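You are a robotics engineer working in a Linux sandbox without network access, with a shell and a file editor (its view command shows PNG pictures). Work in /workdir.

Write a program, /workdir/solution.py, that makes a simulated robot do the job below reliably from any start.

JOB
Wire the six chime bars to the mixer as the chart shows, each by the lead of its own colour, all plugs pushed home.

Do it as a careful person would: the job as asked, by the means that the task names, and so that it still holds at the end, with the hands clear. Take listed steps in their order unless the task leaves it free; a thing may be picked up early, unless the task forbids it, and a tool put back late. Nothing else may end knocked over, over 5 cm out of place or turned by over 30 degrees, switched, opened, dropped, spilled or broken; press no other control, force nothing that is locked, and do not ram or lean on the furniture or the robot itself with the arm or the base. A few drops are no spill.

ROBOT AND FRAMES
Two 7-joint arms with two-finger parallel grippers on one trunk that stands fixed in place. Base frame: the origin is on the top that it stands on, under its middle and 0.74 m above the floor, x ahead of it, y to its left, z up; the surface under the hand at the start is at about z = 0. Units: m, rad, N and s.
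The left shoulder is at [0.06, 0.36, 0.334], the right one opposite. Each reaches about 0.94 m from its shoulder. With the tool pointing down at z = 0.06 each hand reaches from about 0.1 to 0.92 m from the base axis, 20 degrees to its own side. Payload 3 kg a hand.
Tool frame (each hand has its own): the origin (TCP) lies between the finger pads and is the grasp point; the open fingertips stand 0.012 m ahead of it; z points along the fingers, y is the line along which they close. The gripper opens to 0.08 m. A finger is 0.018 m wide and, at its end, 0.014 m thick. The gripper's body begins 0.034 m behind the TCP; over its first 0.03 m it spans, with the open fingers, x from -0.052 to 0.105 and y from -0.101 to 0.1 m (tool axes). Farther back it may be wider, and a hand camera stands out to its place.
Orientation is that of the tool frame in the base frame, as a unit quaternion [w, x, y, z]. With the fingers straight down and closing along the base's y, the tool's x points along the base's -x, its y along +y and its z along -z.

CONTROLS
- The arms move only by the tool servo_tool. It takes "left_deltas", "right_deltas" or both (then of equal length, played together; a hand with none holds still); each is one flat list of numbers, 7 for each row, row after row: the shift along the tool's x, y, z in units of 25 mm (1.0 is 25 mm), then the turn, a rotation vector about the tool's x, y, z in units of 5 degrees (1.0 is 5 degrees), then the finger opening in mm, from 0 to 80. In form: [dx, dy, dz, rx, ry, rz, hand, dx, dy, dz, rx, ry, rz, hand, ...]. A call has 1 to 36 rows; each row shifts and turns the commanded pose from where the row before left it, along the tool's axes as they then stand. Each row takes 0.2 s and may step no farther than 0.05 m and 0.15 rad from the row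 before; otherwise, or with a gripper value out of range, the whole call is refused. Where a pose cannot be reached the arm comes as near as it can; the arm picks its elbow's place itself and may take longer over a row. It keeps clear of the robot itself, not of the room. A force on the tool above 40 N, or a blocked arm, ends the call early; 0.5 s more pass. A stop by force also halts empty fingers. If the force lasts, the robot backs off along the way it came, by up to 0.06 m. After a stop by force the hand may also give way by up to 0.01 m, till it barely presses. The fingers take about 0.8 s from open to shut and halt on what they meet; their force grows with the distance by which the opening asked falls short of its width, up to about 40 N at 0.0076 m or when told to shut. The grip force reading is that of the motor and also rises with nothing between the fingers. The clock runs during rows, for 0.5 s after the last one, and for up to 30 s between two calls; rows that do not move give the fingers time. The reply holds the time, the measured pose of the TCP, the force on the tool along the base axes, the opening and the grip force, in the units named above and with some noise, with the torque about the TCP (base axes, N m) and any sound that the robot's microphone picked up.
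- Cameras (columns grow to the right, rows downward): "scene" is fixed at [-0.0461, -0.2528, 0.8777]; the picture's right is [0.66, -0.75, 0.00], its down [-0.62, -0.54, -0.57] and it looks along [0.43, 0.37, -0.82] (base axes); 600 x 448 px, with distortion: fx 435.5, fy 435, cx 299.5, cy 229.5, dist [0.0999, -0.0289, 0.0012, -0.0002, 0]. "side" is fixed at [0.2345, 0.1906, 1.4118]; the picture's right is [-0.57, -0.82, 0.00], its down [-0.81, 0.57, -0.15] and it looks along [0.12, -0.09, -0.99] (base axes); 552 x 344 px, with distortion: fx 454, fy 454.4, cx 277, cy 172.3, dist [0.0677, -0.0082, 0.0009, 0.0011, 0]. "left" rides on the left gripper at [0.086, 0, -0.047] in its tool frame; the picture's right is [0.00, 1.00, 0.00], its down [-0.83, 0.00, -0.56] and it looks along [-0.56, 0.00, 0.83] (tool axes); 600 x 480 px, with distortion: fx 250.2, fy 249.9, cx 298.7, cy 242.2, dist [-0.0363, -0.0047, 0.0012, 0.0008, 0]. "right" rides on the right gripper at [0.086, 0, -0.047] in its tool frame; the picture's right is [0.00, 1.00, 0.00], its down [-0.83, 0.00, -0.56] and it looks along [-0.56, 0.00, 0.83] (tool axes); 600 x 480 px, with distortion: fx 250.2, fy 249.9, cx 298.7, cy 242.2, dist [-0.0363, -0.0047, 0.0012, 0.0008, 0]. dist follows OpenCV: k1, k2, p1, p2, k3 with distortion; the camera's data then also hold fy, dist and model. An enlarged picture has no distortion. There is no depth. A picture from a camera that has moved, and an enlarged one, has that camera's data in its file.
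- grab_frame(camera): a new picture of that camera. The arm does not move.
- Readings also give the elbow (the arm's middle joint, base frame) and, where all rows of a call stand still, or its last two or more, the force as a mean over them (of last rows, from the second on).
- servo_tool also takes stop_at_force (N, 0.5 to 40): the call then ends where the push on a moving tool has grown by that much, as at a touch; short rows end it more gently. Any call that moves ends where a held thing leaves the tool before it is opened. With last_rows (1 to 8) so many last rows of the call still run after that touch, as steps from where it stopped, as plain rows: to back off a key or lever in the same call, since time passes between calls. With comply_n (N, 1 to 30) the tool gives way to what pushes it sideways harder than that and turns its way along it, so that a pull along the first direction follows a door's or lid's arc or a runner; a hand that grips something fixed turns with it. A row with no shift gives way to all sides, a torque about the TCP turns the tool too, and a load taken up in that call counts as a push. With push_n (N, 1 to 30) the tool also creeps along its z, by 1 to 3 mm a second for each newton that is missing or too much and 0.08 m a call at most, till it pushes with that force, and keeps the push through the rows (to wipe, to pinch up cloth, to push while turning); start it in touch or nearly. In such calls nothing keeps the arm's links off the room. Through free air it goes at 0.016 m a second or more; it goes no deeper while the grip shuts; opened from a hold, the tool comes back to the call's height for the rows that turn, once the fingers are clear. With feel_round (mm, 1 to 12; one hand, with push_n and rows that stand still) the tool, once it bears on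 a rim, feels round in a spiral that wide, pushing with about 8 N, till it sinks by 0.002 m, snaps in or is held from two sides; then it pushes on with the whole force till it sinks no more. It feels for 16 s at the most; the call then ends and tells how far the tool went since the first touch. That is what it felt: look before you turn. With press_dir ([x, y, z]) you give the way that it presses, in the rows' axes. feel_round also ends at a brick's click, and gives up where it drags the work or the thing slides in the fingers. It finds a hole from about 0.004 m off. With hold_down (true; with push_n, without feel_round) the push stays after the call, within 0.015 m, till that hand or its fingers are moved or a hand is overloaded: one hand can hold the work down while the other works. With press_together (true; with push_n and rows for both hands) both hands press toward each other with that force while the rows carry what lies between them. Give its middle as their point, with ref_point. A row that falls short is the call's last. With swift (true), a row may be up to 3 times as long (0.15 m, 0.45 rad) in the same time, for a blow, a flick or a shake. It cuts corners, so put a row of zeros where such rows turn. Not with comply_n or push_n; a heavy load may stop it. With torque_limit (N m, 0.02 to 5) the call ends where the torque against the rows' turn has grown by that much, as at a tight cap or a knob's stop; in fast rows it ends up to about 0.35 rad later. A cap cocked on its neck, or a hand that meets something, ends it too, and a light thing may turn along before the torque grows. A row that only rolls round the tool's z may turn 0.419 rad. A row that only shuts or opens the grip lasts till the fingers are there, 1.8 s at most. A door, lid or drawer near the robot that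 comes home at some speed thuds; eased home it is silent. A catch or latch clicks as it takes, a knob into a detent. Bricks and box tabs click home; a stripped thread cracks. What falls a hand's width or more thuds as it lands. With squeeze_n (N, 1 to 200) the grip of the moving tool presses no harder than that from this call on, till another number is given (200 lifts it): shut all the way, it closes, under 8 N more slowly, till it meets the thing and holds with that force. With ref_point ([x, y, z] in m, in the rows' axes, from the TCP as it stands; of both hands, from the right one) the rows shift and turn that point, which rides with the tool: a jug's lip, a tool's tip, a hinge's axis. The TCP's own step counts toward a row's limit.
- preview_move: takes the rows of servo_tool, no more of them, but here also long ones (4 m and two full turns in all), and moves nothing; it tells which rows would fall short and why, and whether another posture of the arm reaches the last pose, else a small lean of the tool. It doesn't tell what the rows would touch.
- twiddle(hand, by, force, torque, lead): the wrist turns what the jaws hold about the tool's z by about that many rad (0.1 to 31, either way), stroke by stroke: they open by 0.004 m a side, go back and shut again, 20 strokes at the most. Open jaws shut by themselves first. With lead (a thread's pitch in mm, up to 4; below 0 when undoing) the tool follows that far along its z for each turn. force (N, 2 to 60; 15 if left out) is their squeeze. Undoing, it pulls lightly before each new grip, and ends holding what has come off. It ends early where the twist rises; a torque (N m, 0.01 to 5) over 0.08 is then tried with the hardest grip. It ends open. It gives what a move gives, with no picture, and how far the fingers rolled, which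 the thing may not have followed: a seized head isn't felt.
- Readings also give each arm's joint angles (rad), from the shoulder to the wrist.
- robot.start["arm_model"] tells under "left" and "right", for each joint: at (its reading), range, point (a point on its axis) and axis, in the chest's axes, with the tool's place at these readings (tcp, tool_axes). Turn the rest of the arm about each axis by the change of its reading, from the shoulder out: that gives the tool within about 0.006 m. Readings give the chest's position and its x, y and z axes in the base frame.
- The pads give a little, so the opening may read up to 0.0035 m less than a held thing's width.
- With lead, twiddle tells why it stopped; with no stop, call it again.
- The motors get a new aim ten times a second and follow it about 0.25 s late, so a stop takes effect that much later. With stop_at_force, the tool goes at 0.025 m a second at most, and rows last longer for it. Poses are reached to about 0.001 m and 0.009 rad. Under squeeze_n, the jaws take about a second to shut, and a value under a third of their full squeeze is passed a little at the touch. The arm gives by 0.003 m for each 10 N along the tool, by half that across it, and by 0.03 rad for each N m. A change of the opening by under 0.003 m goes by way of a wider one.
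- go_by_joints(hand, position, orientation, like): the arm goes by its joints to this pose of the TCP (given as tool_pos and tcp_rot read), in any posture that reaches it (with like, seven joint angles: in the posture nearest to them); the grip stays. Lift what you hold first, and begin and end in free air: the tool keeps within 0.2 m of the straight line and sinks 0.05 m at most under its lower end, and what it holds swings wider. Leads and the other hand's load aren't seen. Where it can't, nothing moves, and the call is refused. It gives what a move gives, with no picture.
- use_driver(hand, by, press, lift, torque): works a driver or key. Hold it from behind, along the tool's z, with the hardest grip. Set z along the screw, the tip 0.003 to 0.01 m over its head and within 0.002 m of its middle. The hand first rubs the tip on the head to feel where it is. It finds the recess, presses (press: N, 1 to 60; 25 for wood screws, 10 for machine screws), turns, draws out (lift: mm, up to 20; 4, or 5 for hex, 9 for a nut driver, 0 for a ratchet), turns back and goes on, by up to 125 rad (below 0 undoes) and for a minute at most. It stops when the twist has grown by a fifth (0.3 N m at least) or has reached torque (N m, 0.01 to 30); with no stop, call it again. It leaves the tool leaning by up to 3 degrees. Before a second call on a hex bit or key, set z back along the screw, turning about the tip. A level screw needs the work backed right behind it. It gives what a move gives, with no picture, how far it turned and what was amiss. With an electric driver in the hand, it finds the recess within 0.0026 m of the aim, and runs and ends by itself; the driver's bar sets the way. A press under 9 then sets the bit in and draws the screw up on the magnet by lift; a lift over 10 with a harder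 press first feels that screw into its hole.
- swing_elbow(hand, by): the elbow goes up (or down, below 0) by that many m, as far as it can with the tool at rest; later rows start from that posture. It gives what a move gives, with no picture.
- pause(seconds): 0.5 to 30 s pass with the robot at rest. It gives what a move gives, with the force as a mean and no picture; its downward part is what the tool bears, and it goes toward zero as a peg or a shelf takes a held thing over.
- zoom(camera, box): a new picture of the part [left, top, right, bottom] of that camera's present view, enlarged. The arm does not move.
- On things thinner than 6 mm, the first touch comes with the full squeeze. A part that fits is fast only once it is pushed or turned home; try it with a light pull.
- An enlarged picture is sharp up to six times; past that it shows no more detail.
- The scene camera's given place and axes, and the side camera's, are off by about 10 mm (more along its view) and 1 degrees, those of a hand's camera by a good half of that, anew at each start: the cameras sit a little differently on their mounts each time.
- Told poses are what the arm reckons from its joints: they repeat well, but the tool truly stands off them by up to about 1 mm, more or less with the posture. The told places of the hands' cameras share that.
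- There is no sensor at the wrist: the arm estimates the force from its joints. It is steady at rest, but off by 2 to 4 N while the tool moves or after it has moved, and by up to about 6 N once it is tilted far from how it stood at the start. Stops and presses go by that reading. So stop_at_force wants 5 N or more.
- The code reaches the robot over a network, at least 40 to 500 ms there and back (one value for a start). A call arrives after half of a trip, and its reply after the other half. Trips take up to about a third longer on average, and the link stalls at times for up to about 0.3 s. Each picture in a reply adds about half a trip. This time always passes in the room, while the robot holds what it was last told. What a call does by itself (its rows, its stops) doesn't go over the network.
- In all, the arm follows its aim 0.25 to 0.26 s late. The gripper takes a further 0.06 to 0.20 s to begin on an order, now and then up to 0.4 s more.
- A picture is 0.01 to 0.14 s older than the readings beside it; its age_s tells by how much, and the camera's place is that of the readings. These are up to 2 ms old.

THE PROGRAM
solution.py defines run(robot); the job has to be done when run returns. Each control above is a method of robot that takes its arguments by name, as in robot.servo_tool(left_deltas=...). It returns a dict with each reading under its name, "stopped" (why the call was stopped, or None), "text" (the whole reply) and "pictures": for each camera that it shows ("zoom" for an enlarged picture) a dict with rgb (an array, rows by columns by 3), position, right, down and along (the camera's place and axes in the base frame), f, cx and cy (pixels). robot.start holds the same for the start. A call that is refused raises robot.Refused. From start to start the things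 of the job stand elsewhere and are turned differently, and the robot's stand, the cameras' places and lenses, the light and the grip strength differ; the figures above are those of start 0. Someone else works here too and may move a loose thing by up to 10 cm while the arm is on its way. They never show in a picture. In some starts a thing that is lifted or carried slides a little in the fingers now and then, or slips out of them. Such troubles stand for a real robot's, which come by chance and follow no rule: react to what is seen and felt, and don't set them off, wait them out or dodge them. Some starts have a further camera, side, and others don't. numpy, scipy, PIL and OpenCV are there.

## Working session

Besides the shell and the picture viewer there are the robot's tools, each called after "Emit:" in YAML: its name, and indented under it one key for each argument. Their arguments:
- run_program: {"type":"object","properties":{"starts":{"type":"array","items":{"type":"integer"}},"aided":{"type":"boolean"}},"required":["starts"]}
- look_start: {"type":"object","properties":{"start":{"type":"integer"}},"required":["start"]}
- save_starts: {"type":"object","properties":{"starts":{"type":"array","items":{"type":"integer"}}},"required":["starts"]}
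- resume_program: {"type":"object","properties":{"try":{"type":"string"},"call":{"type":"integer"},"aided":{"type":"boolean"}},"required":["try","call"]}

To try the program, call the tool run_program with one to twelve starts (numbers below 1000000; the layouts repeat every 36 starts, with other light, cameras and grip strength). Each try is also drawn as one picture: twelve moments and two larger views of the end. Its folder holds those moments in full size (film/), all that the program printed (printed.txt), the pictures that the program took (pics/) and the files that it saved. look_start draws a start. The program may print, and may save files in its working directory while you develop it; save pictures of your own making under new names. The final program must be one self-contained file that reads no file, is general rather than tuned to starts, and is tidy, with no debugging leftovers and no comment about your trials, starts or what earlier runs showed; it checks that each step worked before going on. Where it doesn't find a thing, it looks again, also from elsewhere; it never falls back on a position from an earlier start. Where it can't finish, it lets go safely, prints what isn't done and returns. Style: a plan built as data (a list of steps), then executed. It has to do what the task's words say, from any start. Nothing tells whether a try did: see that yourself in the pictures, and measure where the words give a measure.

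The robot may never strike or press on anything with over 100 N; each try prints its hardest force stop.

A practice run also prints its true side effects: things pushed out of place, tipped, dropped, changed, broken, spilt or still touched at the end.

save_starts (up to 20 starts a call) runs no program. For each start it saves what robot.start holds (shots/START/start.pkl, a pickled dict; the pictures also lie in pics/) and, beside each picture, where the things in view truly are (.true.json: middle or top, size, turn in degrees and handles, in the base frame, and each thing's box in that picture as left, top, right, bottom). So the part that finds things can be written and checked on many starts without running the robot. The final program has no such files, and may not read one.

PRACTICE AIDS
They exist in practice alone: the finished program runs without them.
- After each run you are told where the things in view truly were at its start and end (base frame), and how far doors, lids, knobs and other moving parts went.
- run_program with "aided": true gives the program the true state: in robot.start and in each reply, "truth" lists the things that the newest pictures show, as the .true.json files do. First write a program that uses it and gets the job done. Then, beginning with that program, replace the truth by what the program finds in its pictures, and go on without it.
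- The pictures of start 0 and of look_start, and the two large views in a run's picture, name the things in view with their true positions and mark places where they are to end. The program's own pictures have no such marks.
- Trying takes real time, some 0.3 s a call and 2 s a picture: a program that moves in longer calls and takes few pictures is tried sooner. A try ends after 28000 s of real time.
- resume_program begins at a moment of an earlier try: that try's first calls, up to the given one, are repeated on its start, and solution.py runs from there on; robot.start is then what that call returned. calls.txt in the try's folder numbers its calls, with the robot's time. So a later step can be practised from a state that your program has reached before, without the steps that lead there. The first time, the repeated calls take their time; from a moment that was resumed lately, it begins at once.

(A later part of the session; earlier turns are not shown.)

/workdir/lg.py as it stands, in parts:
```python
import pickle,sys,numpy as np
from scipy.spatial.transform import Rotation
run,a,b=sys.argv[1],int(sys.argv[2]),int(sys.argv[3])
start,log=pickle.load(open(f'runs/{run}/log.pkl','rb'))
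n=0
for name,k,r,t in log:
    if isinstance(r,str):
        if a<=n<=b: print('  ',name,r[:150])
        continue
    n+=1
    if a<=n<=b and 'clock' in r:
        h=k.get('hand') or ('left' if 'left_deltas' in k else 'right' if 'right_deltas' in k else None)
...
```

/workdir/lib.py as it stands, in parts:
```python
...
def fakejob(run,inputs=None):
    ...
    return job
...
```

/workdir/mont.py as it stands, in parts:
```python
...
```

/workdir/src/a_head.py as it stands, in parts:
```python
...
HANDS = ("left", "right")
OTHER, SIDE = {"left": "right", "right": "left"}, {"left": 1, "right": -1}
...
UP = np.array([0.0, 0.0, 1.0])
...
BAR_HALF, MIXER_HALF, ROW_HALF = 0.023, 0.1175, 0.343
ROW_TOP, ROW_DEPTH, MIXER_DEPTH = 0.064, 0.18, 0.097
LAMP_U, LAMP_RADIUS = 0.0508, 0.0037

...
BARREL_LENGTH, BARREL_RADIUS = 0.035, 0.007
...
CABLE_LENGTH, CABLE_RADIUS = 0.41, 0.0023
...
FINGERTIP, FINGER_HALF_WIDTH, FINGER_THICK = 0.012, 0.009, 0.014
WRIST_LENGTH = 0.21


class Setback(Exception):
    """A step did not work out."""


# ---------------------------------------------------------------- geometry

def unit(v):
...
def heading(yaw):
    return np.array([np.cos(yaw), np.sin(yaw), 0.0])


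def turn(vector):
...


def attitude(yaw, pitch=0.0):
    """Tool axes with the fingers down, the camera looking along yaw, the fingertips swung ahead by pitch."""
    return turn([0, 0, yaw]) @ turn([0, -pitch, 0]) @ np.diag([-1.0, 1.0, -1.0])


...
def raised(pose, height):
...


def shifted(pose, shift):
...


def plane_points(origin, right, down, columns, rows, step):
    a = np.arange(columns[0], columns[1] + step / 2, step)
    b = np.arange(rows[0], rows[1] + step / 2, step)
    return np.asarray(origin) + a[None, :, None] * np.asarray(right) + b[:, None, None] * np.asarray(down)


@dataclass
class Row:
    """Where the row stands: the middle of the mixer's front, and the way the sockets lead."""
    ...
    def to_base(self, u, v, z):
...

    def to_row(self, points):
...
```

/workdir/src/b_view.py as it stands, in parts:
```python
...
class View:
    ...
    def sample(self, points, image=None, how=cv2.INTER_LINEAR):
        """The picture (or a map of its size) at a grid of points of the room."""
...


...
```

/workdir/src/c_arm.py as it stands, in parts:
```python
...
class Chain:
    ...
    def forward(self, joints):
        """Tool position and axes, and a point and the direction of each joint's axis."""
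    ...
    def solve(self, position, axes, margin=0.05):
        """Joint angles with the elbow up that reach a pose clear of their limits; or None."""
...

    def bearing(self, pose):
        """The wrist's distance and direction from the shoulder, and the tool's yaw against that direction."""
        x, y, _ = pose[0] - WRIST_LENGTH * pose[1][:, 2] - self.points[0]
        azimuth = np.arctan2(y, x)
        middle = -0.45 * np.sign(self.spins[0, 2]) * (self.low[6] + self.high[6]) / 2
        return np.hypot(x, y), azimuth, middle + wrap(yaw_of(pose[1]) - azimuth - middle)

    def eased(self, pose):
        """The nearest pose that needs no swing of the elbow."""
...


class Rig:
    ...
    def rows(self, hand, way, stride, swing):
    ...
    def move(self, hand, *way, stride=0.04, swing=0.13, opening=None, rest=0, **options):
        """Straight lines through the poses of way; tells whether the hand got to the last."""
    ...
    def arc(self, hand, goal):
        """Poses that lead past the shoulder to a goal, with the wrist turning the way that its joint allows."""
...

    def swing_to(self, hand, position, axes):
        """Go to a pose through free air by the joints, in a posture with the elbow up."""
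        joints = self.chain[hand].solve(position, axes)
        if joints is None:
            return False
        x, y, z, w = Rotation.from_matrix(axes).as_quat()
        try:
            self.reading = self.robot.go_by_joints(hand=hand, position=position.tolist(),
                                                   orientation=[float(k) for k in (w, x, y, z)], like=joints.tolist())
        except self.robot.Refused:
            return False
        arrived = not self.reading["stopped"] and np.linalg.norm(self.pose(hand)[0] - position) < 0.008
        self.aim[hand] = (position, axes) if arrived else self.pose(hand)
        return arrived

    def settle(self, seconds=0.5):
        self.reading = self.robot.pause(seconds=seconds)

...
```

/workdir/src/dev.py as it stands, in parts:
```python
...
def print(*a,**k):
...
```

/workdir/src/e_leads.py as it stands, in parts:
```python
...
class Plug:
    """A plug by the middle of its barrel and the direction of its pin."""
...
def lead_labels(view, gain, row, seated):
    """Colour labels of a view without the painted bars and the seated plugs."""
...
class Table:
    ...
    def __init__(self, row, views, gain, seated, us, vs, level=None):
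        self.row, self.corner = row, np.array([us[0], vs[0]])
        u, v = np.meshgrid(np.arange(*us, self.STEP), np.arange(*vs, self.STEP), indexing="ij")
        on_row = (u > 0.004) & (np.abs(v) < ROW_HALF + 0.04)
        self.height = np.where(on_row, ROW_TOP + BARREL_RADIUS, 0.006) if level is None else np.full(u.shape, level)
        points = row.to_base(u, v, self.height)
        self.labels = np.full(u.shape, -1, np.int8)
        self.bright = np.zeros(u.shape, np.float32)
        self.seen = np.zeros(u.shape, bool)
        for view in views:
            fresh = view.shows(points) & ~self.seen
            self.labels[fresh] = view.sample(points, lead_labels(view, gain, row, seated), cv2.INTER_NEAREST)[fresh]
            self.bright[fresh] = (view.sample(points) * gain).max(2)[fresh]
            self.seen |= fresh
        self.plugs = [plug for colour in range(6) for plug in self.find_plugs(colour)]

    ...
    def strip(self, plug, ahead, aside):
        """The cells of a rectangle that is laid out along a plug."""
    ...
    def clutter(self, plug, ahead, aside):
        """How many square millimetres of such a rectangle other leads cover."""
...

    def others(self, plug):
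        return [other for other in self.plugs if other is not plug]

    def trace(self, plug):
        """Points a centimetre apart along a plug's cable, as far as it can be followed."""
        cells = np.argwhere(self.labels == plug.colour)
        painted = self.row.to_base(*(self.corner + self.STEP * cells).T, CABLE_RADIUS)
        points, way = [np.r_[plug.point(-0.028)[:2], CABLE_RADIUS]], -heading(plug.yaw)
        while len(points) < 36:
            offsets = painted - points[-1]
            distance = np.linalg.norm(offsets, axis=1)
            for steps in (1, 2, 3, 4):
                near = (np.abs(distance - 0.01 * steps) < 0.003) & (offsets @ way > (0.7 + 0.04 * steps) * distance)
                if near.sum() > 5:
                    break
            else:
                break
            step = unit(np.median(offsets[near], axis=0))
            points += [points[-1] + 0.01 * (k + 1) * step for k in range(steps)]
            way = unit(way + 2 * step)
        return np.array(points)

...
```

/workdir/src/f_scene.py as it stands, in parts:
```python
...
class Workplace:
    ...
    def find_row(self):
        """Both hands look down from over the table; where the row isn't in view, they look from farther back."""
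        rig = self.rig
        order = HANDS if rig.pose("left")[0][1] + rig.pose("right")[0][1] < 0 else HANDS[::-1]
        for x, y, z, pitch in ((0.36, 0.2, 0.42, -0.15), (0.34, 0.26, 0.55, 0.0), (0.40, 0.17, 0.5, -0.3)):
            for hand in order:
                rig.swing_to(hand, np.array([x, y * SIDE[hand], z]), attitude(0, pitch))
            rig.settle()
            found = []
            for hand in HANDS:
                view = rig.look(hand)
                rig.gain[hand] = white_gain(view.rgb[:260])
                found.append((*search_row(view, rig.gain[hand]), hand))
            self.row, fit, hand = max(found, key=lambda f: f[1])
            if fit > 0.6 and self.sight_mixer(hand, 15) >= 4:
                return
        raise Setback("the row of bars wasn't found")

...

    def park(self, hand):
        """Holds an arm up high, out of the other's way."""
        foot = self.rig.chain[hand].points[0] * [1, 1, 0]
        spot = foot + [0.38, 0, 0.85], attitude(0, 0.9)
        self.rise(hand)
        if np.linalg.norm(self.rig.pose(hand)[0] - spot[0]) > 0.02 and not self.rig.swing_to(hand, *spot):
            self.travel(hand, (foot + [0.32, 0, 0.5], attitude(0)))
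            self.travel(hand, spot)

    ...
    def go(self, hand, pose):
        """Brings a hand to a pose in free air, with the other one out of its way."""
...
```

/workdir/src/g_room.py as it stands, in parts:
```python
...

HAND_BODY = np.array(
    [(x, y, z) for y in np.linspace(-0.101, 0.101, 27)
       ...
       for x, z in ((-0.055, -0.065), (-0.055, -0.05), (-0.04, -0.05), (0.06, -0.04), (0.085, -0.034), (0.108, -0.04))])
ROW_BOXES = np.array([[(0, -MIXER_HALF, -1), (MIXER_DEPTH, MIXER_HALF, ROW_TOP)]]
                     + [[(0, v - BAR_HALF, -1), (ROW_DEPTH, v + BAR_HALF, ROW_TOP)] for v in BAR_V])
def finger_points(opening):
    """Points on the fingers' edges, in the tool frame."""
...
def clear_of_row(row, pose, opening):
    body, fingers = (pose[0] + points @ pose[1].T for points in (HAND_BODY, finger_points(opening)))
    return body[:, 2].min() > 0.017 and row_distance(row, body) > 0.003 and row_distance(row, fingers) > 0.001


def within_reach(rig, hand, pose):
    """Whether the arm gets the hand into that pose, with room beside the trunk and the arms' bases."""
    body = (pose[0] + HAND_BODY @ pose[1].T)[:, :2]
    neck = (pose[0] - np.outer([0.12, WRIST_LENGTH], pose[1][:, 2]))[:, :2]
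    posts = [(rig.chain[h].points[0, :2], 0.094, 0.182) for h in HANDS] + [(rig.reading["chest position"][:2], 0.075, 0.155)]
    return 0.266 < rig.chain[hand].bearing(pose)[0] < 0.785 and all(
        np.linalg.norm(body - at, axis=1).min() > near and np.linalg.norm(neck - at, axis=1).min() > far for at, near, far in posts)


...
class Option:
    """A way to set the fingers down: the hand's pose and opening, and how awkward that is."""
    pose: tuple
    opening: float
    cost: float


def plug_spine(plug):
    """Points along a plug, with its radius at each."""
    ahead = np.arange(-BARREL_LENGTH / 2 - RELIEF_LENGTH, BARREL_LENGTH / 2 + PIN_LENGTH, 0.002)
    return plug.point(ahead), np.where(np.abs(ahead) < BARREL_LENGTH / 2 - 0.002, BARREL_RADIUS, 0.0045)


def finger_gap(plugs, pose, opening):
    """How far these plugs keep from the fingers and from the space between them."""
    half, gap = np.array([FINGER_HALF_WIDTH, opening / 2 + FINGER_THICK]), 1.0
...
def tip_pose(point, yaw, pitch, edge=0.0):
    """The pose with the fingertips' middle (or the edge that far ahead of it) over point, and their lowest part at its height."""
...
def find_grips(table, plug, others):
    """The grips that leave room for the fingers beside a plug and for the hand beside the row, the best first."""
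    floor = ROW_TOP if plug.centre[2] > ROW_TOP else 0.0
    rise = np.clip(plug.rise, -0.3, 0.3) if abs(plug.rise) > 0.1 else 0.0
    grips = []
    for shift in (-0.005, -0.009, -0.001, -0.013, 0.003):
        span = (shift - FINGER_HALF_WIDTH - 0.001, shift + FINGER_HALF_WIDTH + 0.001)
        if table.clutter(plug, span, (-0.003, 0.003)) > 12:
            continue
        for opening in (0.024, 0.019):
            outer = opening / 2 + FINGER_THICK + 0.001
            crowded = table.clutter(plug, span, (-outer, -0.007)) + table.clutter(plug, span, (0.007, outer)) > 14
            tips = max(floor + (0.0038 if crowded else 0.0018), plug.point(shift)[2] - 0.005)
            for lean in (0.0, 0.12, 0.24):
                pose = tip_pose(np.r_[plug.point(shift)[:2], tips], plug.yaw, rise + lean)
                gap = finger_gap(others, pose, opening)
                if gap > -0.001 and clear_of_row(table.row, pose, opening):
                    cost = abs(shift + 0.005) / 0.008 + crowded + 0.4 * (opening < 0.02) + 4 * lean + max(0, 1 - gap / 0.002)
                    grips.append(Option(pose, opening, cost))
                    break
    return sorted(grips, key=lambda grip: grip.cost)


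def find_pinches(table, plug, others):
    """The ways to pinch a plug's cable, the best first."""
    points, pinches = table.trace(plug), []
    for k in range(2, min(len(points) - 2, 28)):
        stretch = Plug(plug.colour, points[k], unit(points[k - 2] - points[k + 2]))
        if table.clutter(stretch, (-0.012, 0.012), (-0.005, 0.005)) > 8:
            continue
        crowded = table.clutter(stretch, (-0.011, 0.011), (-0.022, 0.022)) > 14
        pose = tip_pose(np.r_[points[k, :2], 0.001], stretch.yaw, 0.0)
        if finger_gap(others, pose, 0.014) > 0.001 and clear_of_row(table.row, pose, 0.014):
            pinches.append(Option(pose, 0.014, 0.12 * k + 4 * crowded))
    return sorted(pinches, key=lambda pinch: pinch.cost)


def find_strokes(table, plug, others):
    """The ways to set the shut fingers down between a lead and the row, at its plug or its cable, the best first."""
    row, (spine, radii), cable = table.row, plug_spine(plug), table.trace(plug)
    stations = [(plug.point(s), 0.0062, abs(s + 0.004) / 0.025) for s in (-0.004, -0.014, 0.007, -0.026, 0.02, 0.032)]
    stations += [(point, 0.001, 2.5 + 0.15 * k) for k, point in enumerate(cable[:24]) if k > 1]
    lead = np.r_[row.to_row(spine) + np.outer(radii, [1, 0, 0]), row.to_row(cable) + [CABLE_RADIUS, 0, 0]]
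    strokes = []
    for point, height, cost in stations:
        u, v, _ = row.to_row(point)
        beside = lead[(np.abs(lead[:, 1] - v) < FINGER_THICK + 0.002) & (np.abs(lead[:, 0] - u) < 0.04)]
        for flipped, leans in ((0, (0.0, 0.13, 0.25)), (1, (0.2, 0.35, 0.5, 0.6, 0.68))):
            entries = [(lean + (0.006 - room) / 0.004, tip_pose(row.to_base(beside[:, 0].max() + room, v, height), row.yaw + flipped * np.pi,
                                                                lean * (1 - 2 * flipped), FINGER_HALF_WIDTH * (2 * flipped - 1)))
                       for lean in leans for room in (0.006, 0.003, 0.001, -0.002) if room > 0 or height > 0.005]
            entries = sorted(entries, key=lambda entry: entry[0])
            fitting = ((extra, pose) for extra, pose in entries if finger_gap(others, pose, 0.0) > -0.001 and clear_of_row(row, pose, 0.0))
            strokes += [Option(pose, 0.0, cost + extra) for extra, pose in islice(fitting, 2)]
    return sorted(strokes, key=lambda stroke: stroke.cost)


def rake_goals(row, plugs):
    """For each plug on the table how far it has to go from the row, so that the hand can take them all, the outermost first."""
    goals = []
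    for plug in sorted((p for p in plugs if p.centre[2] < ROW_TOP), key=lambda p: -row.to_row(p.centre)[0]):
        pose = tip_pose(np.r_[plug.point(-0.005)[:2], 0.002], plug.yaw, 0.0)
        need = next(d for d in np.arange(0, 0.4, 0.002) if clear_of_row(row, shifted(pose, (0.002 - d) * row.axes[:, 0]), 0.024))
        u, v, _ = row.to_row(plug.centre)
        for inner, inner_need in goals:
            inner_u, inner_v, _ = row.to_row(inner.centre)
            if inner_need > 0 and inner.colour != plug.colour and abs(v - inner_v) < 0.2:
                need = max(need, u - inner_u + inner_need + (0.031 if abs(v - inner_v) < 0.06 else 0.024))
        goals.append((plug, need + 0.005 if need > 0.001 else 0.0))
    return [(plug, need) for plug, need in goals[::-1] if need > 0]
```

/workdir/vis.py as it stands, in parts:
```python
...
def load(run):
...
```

```bash
cd /workdir; ./py lg.py 012_start7 17 24; ./py - <<'E'
import pickle,numpy as np
r=pickle.load(open('/workdir/rows.pkl','rb'))
print({k:np.round(v,2).tolist() for k,v in (r.items() if isinstance(r,dict) else enumerate(r))})
E
ls runs/012_start7/film shots/7/pics shots/8/pics; python3 - <<'E'
import cv2,numpy as np,glob
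f=sorted(glob.glob('/workdir/runs/012_start7/film/*.png'))
ims=[cv2.resize(cv2.imread(x),(600,448)) for x in [f[0],f[7],f[9]]+['/workdir/shots/7/pics/000_scene.png','/workdir/shots/8/pics/000_scene.png','/workdir/shots/8/pics/000_right.png']]
cv2.imwrite('/workdir/view/a.png',np.vstack([np.hstack(ims[:3]),np.hstack(ims[3:])]))
E
```

```text
17 go_by_ r 0 {} [419.  147.6 179.3] yaw -0.72 z [ 0.35 -0.31 -0.88] F [ 2. -2.  0.] T [ 0.2  0.1 -0. ] w 0.0799 
18 servo_ r 1 {} [418.4 148.1 179.1] yaw -0.79 z [ 0.33 -0.33 -0.88] F [ 0. -2.  2.] T [0.3 0.  0. ] w 0.0799 
19 pause
21 go_by_ r 0 {} [ 584.8 -168.2  639.7] yaw -0.42 z [ 0.48  0.11 -0.87] F [-2.  0.  1.] T [ 0.1 -0.1  0.2] w 0.0799 stopped (right hand): the force on the t
22 go_by_ r 0 {} [ 575.  -177.2  635.2] yaw -0.39 z [ 0.47  0.09 -0.88] F [ 1. -2.  1.] T [0.4 0.2 0.2] w 0.0799 stopped (right hand): the force on the t
23 servo_ r 10 {} [ 557.4 -189.4  624.1] yaw -0.35 z [ 0.43  0.1  -0.9 ] F [ 2. -3.  0.] T [0.4 0.1 0.1] w 0.0799 stopped in row 3 (right hand): the force
24 servo_ r 2 {} [ 557.2 -189.3  624.3] yaw -0.35 z [ 0.43  0.1  -0.9 ] F [ 2. -3.  0.] T [0.4 0.1 0.1] w 0.0214 
{0: [0.45, 0.1, 0.03], 1: [0.4, 0.05, 0.0], 2: [0.46, -0.0, 0.01], 3: [0.45, -0.14, -0.01], 4: [0.45, 0.1, 0.01], 5: [0.48, 0.02, 0.0], 6: [0.45, -0.01, 0.01], 7: [0.48, 0.09, -0.8], 8: [0.47, 0.13, -0.76], 9: [0.46, 0.01, -0.01], 10: [0.46, 0.02, -0.01], 11: [0.45, -0.0, 0.0], 12: [0.48, 0.08, 0.01], 13: [0.42, -0.0, 0.0], 14: [0.48, 0.01, -0.01], 15: [0.48, -0.05, 0.02], 16: [0.45, -0.09, 0.01], 17: [0.47, 0.01, 0.0], 18: [0.46, 0.1, 0.0], 19: [0.46, -0.11, 0.0], 20: [0.42, -0.05, -0.01], 21: [0.47, -0.01, 0.01], 22: [0.47, 0.01, 0.01], 23: [0.47, 0.07, -0.01], 24: [0.43, -0.2, 0.01], 25: [0.46, 0.08, 0.01], 26: [0.47, -0.11, 0.01],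 27: [0.44, -0.12, 0.01], 28: [0.45, -0.05, 0.01], 29: [0.46, -0.01, 0.01], 30: [0.42, -0.04, 0.01], 31: [0.46, -0.09, 0.0], 32: [0.46, 0.11, 0.03], 33: [0.47, -0.11, 0.0], 34: [0.41, -0.0, 0.01], 35: [0.47, 0.01, 0.01]}
runs/012_start7/film:
00_0s.png
01_7s.png
02_7s.png
03_13s.png
04_18s.png
05_24s.png
06_24s.png
07_30s.png
08_35s.png
09_40s.png
10_40s.png
11_41s.png

shots/7/pics:
000_left.json
000_left.png
000_left.true.json
000_right.json
000_right.png
000_right.true.json
000_scene.json
000_scene.png
000_scene.true.json
000_side.json
000_side.png
000_side.true.json

shots/8/pics:
000_left.json
000_left.png
000_left.true.json
000_right.json
000_right.png
000_right.true.json
000_scene.json
000_scene.png
000_scene.true.json
000_side.json
000_side.png
000_side.true.json
```

View /workdir/view/a.png

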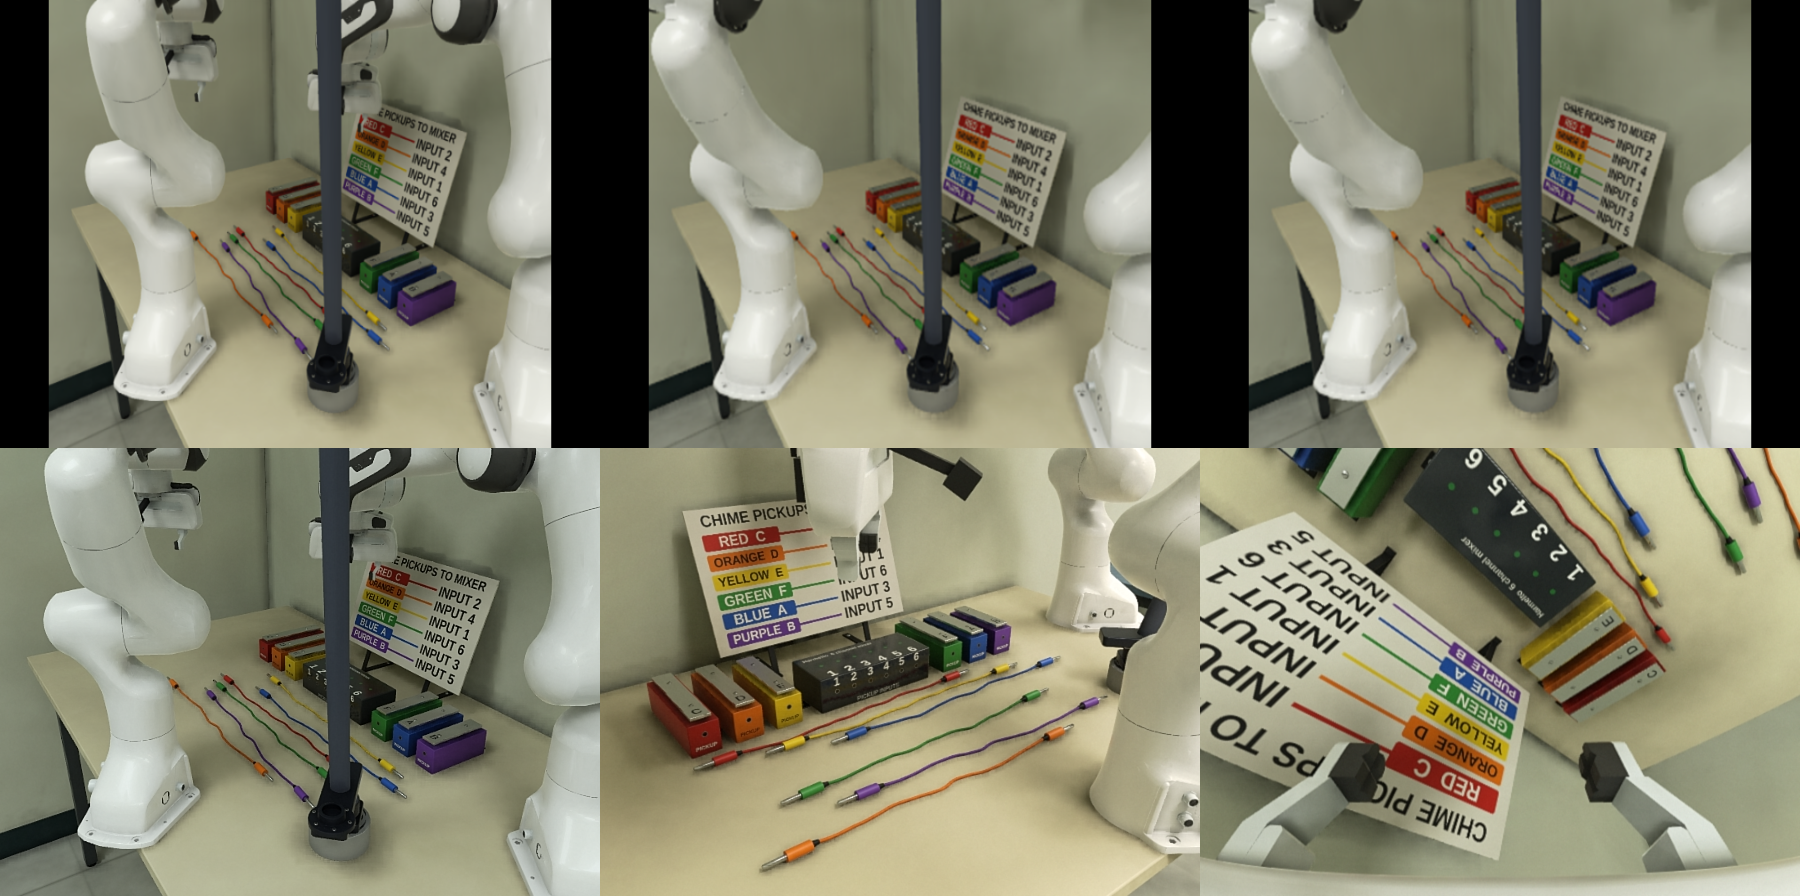

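```bash
cd /workdir; grep -h "refused" runs/012_*/full.txt | cut -c1-150 | sort | uniq -c | sort -rn | head -5; grep -h -A1 " seated [a-z]" runs/012_*/full.txt | grep -v '^--' | paste - - | awk '{print}' | sed -e 's/\[ */[/g' | python3 -c "
import sys,re
o=[]
for l in sys.stdin:
    m=re.search(r'score ([\d.]+).*seated \[(\S+)\s+(\S+)',l); o.append((float(m[2]),float(m[1])))
print(sorted(o))"; cat > /tmp/t.py <<'E'
from lib import *
job=fakejob('012_start7')
for h in HANDS:
    c=job.rig.chain[h]; print(np.round(c.low,2),np.round(c.high,2))
    for q in ([0,-0.5,0,1.1,0,1.3,0],[0,-0.6,0,1.1,0,1.2,0],[0,-0.6,0,1.2,0,1.5,0],[0,-0.7,0,1.3,0,1.5,0]):
        at,ax,pts,_=c.forward(np.array(q,float)); print(h,q,np.round(at,2),np.round(ax[:,2],2),np.round(pts[[3,5]],2).tolist())
st,log=pickle.load(open('runs/012_start7/log.pkl','rb'))
L=[l for l in log if not isinstance(l[2],str)]
a=np.array(L[18][2]['right_joint angles']); b=np.array(L[20][1]['like']); m=np.array(L[20][2]['right_joint angles']); print(a,b,m,(m-a)/(b-a))
E
./py /tmp/t.py
```

```text
     17   # refused go_by_joints it found no way there; nothing moved
[(-21.9, 0.1), (-6.6, 0.1), (-2.4, 0.57), (-2.0, 0.51), (0.5, 0.87), (0.6, 0.82), (0.6, 0.93), (0.7, 0.8), (0.8, 0.8), (0.8, 0.89), (0.9, 0.48), (0.9, 0.49), (1.0, 0.77), (1.1, 0.48), (1.1, 0.49), (1.2, 0.48), (1.2, 0.48), (1.2, 0.89), (1.3, 0.87), (1.3, 0.92), (1.4, 0.48), (1.4, 0.85), (1.4, 0.89), (1.4, 0.89), (1.4, 0.92), (1.5, 0.41), (1.5, 0.43), (1.5, 0.46), (1.5, 0.46), (1.5, 0.48), (1.5, 0.77), (1.5, 0.79), (1.5, 0.82), (1.5, 0.82), (1.6, 0.46), (1.6, 0.48), (1.6, 0.79), (1.7, 0.41), (1.7, 0.43), (1.7, 0.48), (1.7, 0.48), (1.7, 0.48), (1.7, 0.77), (1.7, 0.85), (1.8, 0.49), (1.8, 0.77), (1.8, 0.8), (1.8, 0.85), (1.8, 0.89), (1.9, 0.41), (1.9, 0.87), (2.0, 0.79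), (2.0, 0.82), (2.1, 0.39), (2.1, 0.49), (2.2, 0.44), (2.3, 0.43), (2.3, 0.56), (2.3, 0.82), (2.4, 0.46), (2.8, 0.44), (2.8, 0.48)]
[-2.86 -1.73 -2.86  0.1  -2.86 -0.58 -3.65] [2.86 1.73 2.86 3.04 2.86 3.12 2.08]
left [0, -0.5, 0, 1.1, 0, 1.3, 0] [0.35 0.36 1.03] [ 0.95 -0.   -0.32] [[-0.02, 0.36, 0.65], [0.13, 0.36, 1.01]]
left [0, -0.6, 0, 1.1, 0, 1.2, 0] [0.28 0.36 1.08] [ 0.99 -0.   -0.13] [[-0.05, 0.36, 0.64], [0.06, 0.36, 1.02]]
left [0, -0.6, 0, 1.2, 0, 1.5, 0] [0.32 0.36 0.98] [ 0.86 -0.   -0.5 ] [[-0.05, 0.36, 0.64], [0.1, 0.36, 1.01]]
left [0, -0.7, 0, 1.3, 0, 1.5, 0] [0.29 0.36 0.96] [ 0.86 -0.   -0.5 ] [[-0.08, 0.36, 0.63], [0.07, 0.36, 0.99]]
[-2.86 -1.73 -2.86  0.1  -2.86 -0.58 -3.65] [2.86 1.73 2.86 3.04 2.86 3.12 2.08]
right [0, -0.5, 0, 1.1, 0, 1.3, 0] [ 0.35 -0.36  1.03] [ 0.95  0.   -0.32] [[-0.02, -0.36, 0.65], [0.13, -0.36, 1.01]]
right [0, -0.6, 0, 1.1, 0, 1.2, 0] [ 0.28 -0.36  1.08] [ 0.99  0.   -0.13] [[-0.05, -0.36, 0.64], [0.06, -0.36, 1.02]]
right [0, -0.6, 0, 1.2, 0, 1.5, 0] [ 0.32 -0.36  0.98] [ 0.86  0.   -0.5 ] [[-0.05, -0.36, 0.64], [0.1, -0.36, 1.01]]
right [0, -0.7, 0, 1.3, 0, 1.5, 0] [ 0.29 -0.36  0.96] [ 0.86  0.   -0.5 ] [[-0.08, -0.36, 0.63], [0.07, -0.36, 0.99]]
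[ 1.365  0.503 -0.33   1.817 -0.367  1.018  2.066] [-5.09043724e-05 -6.32735112e-01 -7.35672554e-05  1.65072878e+00
 -9.05282032e-06  1.22357187e+00 -1.52610248e-04] [ 0.492 -0.241 -0.101  1.723 -0.112  1.147  0.761] [0.63953659 0.65508233 0.69409413 0.56534137 0.69484003 0.62751776
 0.63160872]
```

```bash
cd /workdir; cp -r src src_012; python3 - <<'E'
import re
def sub(f,a,b,n=1):
    s=open('src/'+f).read(); assert s.count(a)>=1,(f,a); open('src/'+f,'w').write(s.replace(a,b) if n==0 else s.replace(a,b,n))
# --- head
sub('a_head.py','''    return np.array([np.cos(yaw), np.sin(yaw), 0.0])''','''    return np.stack([np.cos(yaw), np.sin(yaw), 0.0 * yaw], -1)''')
sub('a_head.py','''    return turn([0, 0, yaw]) @ turn([0, -pitch, 0])''','''    return turn(np.multiply.outer(yaw, UP)) @ turn([0, -pitch, 0])''')
sub('a_head.py','''def plane_points(''','''def placed(points, pose):
    """Points of the tool frame in the base frame, for one pose or for many."""
    return pose[0][..., None, :] + points @ np.swapaxes(pose[1], -1, -2)


def plane_points(''')
sub('a_head.py','''WRIST_LENGTH = 0.21
''','''WRIST_LENGTH = 0.21
HAND_BODY = np.array(
    [(x, y, z) for y in np.linspace(-0.101, 0.101, 27)
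     for x, z in ((-0.033, -0.064), (-0.03, -0.048), (-0.026, -0.034), (0, -0.034), (0.026, -0.034), (0.03, -0.048), (0.033, -0.064))]
    + [(x, y, z) for y in np.linspace(-0.03, 0.03, 5)
       for x, z in ((-0.055, -0.065), (-0.055, -0.05), (-0.04, -0.05), (0.06, -0.04), (0.085, -0.034), (0.108, -0.04))])
HAND_OUTLINE = np.array([(x, y, -0.05) for x in (-0.033, 0.033) for y in np.linspace(-0.101, 0.101, 7)]
                        + [(x, y, -0.05) for x, half in ((0, 0.101), (-0.055, 0.03), (0.07, 0.03), (0.108, 0.03)) for y in (-half, half)])
''')
sub('a_head.py','''LAMP_U, LAMP''','''WALL_U, WALL_V = 0.33, 0.85
LAMP_U, LAMP''')
# --- arm
sub('c_arm.py','''    def bearing(self, pose):''','''    @staticmethod
    def tucked(swivel):
        """Joint angles that hold the hand high over the shoulder, with the first joint at swivel."""
        return np.array([swivel, -0.7, 0.0, 1.3, 0.0, 1.5, 0.0])

    def bearing(self, pose):''')
s=open('src/c_arm.py').read()
a=s.index('    def swing_to('); b=s.index('    def settle(')
s=s[:a]+'''    def swing(self, hand, joints):
        """Goes through free air to a posture; tells whether the arm got there."""
        position, axes = self.chain[hand].forward(joints)[:2]
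        x, y, z, w = Rotation.from_matrix(axes).as_quat()
        try:
            self.reading = self.robot.go_by_joints(hand=hand, position=position.tolist(),
                                                   orientation=[float(k) for k in (w, x, y, z)], like=joints.tolist())
        except self.robot.Refused:
            return False
        arrived = not self.reading["stopped"] and np.linalg.norm(self.pose(hand)[0] - position) < 0.008
        self.aim[hand] = (position, axes) if arrived else self.pose(hand)
        return arrived

'''+s[b:]
open('src/c_arm.py','w').write(s)
# --- scene
sub('f_scene.py','''                rig.swing_to(hand, np.array([x, y * SIDE[hand], z]), attitude(0, pitch))''',
'''                rig.swing(hand, rig.chain[hand].solve(np.array([x, y * SIDE[hand], z]), attitude(0, pitch)))''')
s=open('src/f_scene.py').read()
a=s.index('    def park('); b=s.index('    def go(')
s=s[:a]+'''    def overshoot(self, hand, joints):
        """How far the hand, in that posture, gets into the margin before the chart and the walls."""
        u, v, z = self.row.to_row(placed(HAND_OUTLINE, self.rig.chain[hand].forward(joints)[:2])).T
        limit = np.clip(0.10 + 0.35 * (z - 0.08), 0.10, WALL_U - 0.08)
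        return max(0.0, (u - limit).max(), v.max() - WALL_V + 0.08)

    def swing_to(self, hand, goal):
        """Swings an arm to a posture, folding it up on the way where the walls ask for that."""
        now, chain = self.rig.joints(hand), self.rig.chain[hand]
        here, there = chain.tucked(now[0]), chain.tucked(goal[0])

        def cost(route):
            postures = np.concatenate([np.linspace(a, b, 9)[1:] for a, b in zip([now] + route, route)])
            return max(self.overshoot(hand, joints) for joints in postures) + 0.005 * len(route)

        route = min([goal], [here, goal], [there, goal], [here, there, goal], key=cost)
        return all(self.rig.swing(hand, joints) for joints in route)

    def park(self, hand):
        """Holds an arm up high, out of the other's way."""
        rig, chain = self.rig, self.rig.chain[hand]
        goal = min((chain.tucked(swivel) for swivel in (0, 0.4, -0.4, 0.8, -0.8)), key=lambda joints: self.overshoot(hand, joints))
        if np.abs(rig.joints(hand) - goal).max() < 0.1:
            return
        self.rise(hand)
        if not self.swing_to(hand, goal):
            self.travel(hand, (self.row.to_base(-0.13, 0, 0.45), attitude(self.row.yaw)))
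            if not self.swing_to(hand, goal):
                raise Setback(f"the {hand} arm couldn't be parked")

    def rise(self, hand, height=0.14):
        if self.rig.aim[hand][0][2] < height - 0.005:
            self.rig.move(hand, raised(self.rig.aim[hand], height))

    def travel(self, hand, pose):
        rig = self.rig
        easy = rig.chain[hand].eased(pose)
        joints = rig.chain[hand].solve(*easy)
        if joints is not None and self.swing_to(hand, joints) and np.allclose(easy[0], pose[0]) and np.allclose(easy[1], pose[1]):
            return
        if not rig.move(hand, *rig.arc(hand, pose)):
            raise Setback(f"the {hand} hand didn't get to {np.round(pose[0], 2)}")

'''+s[b:]
open('src/f_scene.py','w').write(s)
# --- table
sub('e_leads.py','''        self.row, self.corner = row, np.array([us[0], vs[0]])
''','''        self.row, self.corner, self.views, self.seated = row, np.array([us[0], vs[0]]), views, list(seated)
''')
sub('e_leads.py','''        for view in views:
            fresh = view.shows(points) & ~self.seen
            self.labels[fresh] = view.sample(points, lead_labels(view, gain, row, seated), cv2.INTER_NEAREST)[fresh]''','''        self.paint = [lead_labels(view, gain, row, self.seated) for view in views]
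        for view, paint in zip(views, self.paint):
            fresh = view.shows(points) & ~self.seen
            self.labels[fresh] = view.sample(points, paint, cv2.INTER_NEAREST)[fresh]''')
sub('e_leads.py','''    def others(self, plug):
        return [other for other in self.plugs if other is not plug]
''','''    def loops(self, plug, ahead):
        """The colours of the wired leads that cross a stretch of a plug's axis."""
        labels, ends = self.labels[self.strip(plug, ahead, (-0.007, 0.007))], [other.colour for other in self.seated]
        return {colour for colour in ends if ends.count(colour) == 2 and np.sum(labels == colour) > 20}

    def others(self, plug):
        return [other for other in self.plugs + self.seated if other is not plug]

    def shows(self, plug):
        """Whether a plug's paint is seen where the rear of its barrel would be."""
        points = plane_points(plug.centre, plug.axis, np.cross(UP, plug.axis), (-0.014, -0.005), (-0.004, 0.004), self.STEP)
        return any(np.mean(view.sample(points, paint, cv2.INTER_NEAREST) == plug.colour) > 0.7 for view, paint in zip(self.views, self.paint))

    def painted(self, colour):
        """The points of the table that a lead covers."""
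        return self.row.to_base(*(self.corner + self.STEP * np.argwhere(self.labels == colour)).T, CABLE_RADIUS)

    def stretches(self, colour):
        """Straight bits of a lead's cable, wherever they are seen."""
        painted, stretches = self.painted(colour), []
        for point in painted[::10]:
            if all(np.linalg.norm(point - stretch.centre) > 0.02 for stretch in stretches):
                near = painted[np.linalg.norm(painted - point, axis=1) < 0.016]
                spread, ways = np.linalg.eigh(np.cov(near.T, bias=True))
                if spread[2] > 0.008 ** 2 and spread[1] < 0.0025 ** 2:
                    stretches.append(Plug(colour, near.mean(0), ways[:, 2]))
        return stretches
''')
sub('e_leads.py','''        cells = np.argwhere(self.labels == plug.colour)
        painted = self.row.to_base(*(self.corner + self.STEP * cells).T, CABLE_RADIUS)
''','''        painted = self.painted(plug.colour)
''')
# --- room
s=open('src/g_room.py').read()
a=s.index('HAND_BODY = '); b=s.index('ROW_BOXES = ')
s=s[:a]+s[b:]
s=s.replace("    body, fingers = (pose[0] + points @ pose[1].T for points in (HAND_BODY, finger_points(opening)))","    body, fingers = placed(HAND_BODY, pose), placed(finger_points(opening), pose)")
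a=s.index('def within_reach('); b=s.index('@dataclass\nclass Option')
s=s[:a]+'''def row_margin(row, pose):
    """How far the upright hand keeps from the row as seen from above, for one pose or for many."""
    outline = row.to_row(placed(HAND_OUTLINE, pose))
    return np.maximum(-outline[..., 0], np.abs(outline[..., 1]) - ROW_HALF).min(-1) - 0.003


def reach_margin(rig, hand, pose):
    """How far a pose (or each of many) lies inside the arm's reach, with room beside the trunk and the arms' bases."""
    outline = placed(HAND_OUTLINE, pose)[..., :2]
    neck = placed(np.outer([0.12, WRIST_LENGTH], -UP), pose)[..., :2]
    radius = np.linalg.norm(neck[..., 1, :] - rig.chain[hand].points[0, :2], axis=-1)
    posts = [(rig.chain[h].points[0, :2], 0.094, 0.182) for h in HANDS] + [(rig.reading["chest position"][:2], 0.075, 0.155)]
    return np.min([radius - 0.266, 0.785 - radius] + [np.linalg.norm(part - post, axis=-1).min(-1) - least
                                                      for post, near, far in posts for part, least in ((outline, near), (neck, far))], axis=0)


def within_reach(rig, hand, pose):
    return reach_margin(rig, hand, pose) > 0


'''+s[b:]
s=s.replace('''    opening: float
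    cost: float

''','''    opening: float
    cost: float


@dataclass
class Pull(Option):
    """A pinch at a cable with the shift that follows it, the hand that makes both, and the plug as it will then lie."""
    shift: np.ndarray
    hand: str
    plug: Plug = None

''')
s=s.replace('''    """The grips that leave room for the fingers beside a plug and for the hand beside the row, the best first."""
''','''    """The grips that leave room for the fingers beside a plug and for the hand beside the row, the best first.

    There are none inside a narrow loop of a wired lead, which would ride up round the fingers."""
    if table.loops(plug, (0.003, 0.11)) & table.loops(plug, (-0.09, -0.003)):
        return []
''')
s=s.replace('''    grips = []
    for shift in''','''    grips, pinned = [], bool(table.loops(plug, (0.012, 0.06)))
    for shift in''')
s=s.replace("cost = abs(shift + 0.005) / 0.008 + crowded + 0.4","cost = abs(shift + 0.005) / 0.008 + crowded + pinned + 0.4")
a=s.index('def find_pinches('); b=s.index('def find_strokes(')
s=s[:a]+'''def find_pinches(table, stretch, others):
    """The ways to pinch a stretch of cable."""
    if table.clutter(stretch, (-0.012, 0.012), (-0.005, 0.005)) > 8:
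        return []
    crowded = table.clutter(stretch, (-0.011, 0.011), (-0.022, 0.022)) > 14
    poses = [tip_pose(np.r_[stretch.centre[:2], 0.001], stretch.yaw + about, 0.0) for about in (0, np.pi)]
    return [Option(pose, 0.014, 3.0 * crowded) for pose in poses
            if finger_gap(others, pose, 0.014) > 0.001 and clear_of_row(table.row, pose, 0.014)]


def trailing(plug, cable, shifts):
    """The places and yaws of a plug while the far end of a piece of its cable goes through shifts (steps, ways, 3).

    A short piece carries the plug along as it lies; behind a long one it follows in the cable's track."""
    links = [np.tile(point, (shifts.shape[1], 1)) for point in [*cable[:2:-3], np.r_[plug.centre[:2], CABLE_RADIUS]]]
    lengths = [np.linalg.norm(a[0] - b[0]) for a, b in zip(links, links[1:])]
    stiff = np.clip((0.12 - sum(lengths)) / 0.05, 0, 1)
    centres, axes = [], []
    for shift in shifts:
        links[0] = cable[-1] + shift
        for k, length in enumerate(lengths):
            way = links[k + 1] - links[k]
            links[k + 1] = links[k] + length * way / (np.linalg.norm(way, axis=1, keepdims=True) + 1e-9)
        centres.append(stiff * (plug.centre + shift) + (1 - stiff) * links[-1])
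        axes.append(stiff * plug.axis + (1 - stiff) * (links[-1] - links[-2]) / sum(lengths[-1:], 1e-9) if lengths else 0 * shift + plug.axis)
    centres, axes = np.array(centres), np.array(axes)
    return centres * [1, 1, 0] + BARREL_RADIUS * UP, np.arctan2(axes[..., 1], axes[..., 0])


'''+s[b:]
a=s.index('def rake_goals(')
s=s[:a]+'''def strip_depth(row, plug):
    """How far a plug on the table has to go from the row for the hand to have room over it."""
    pose = tip_pose(np.r_[plug.point(-0.005)[:2], 0.002], plug.yaw, 0.0)
    return next(d for d in np.arange(0, 0.4, 0.002) if clear_of_row(row, shifted(pose, (0.002 - d) * row.axes[:, 0]), 0.024))


def rake_goals(row, plugs):
    """For each plug on the table how far it has to go from the row, so that the hand can take them all, the outermost first."""
    goals = []
    for plug in sorted((p for p in plugs if p.centre[2] < ROW_TOP), key=lambda p: -row.to_row(p.centre)[0]):
        (u, v, _), need = row.to_row(plug.centre), strip_depth(row, plug)
        for inner, inner_need in goals:
            inner_u, inner_v, _ = row.to_row(inner.centre)
            if inner_need > 0 and inner.colour != plug.colour and abs(v - inner_v) < 0.2:
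                need = max(need, u - inner_u + inner_need + (0.031 if abs(v - inner_v) < 0.06 else 0.02))
        goals.append((plug, need + 0.005 if need > 0.001 else 0.0))
    return [(plug, need) for plug, need in goals[::-1] if need > 0]
'''
open('src/g_room.py','w').write(s)
E
```

```text
(no output)
```

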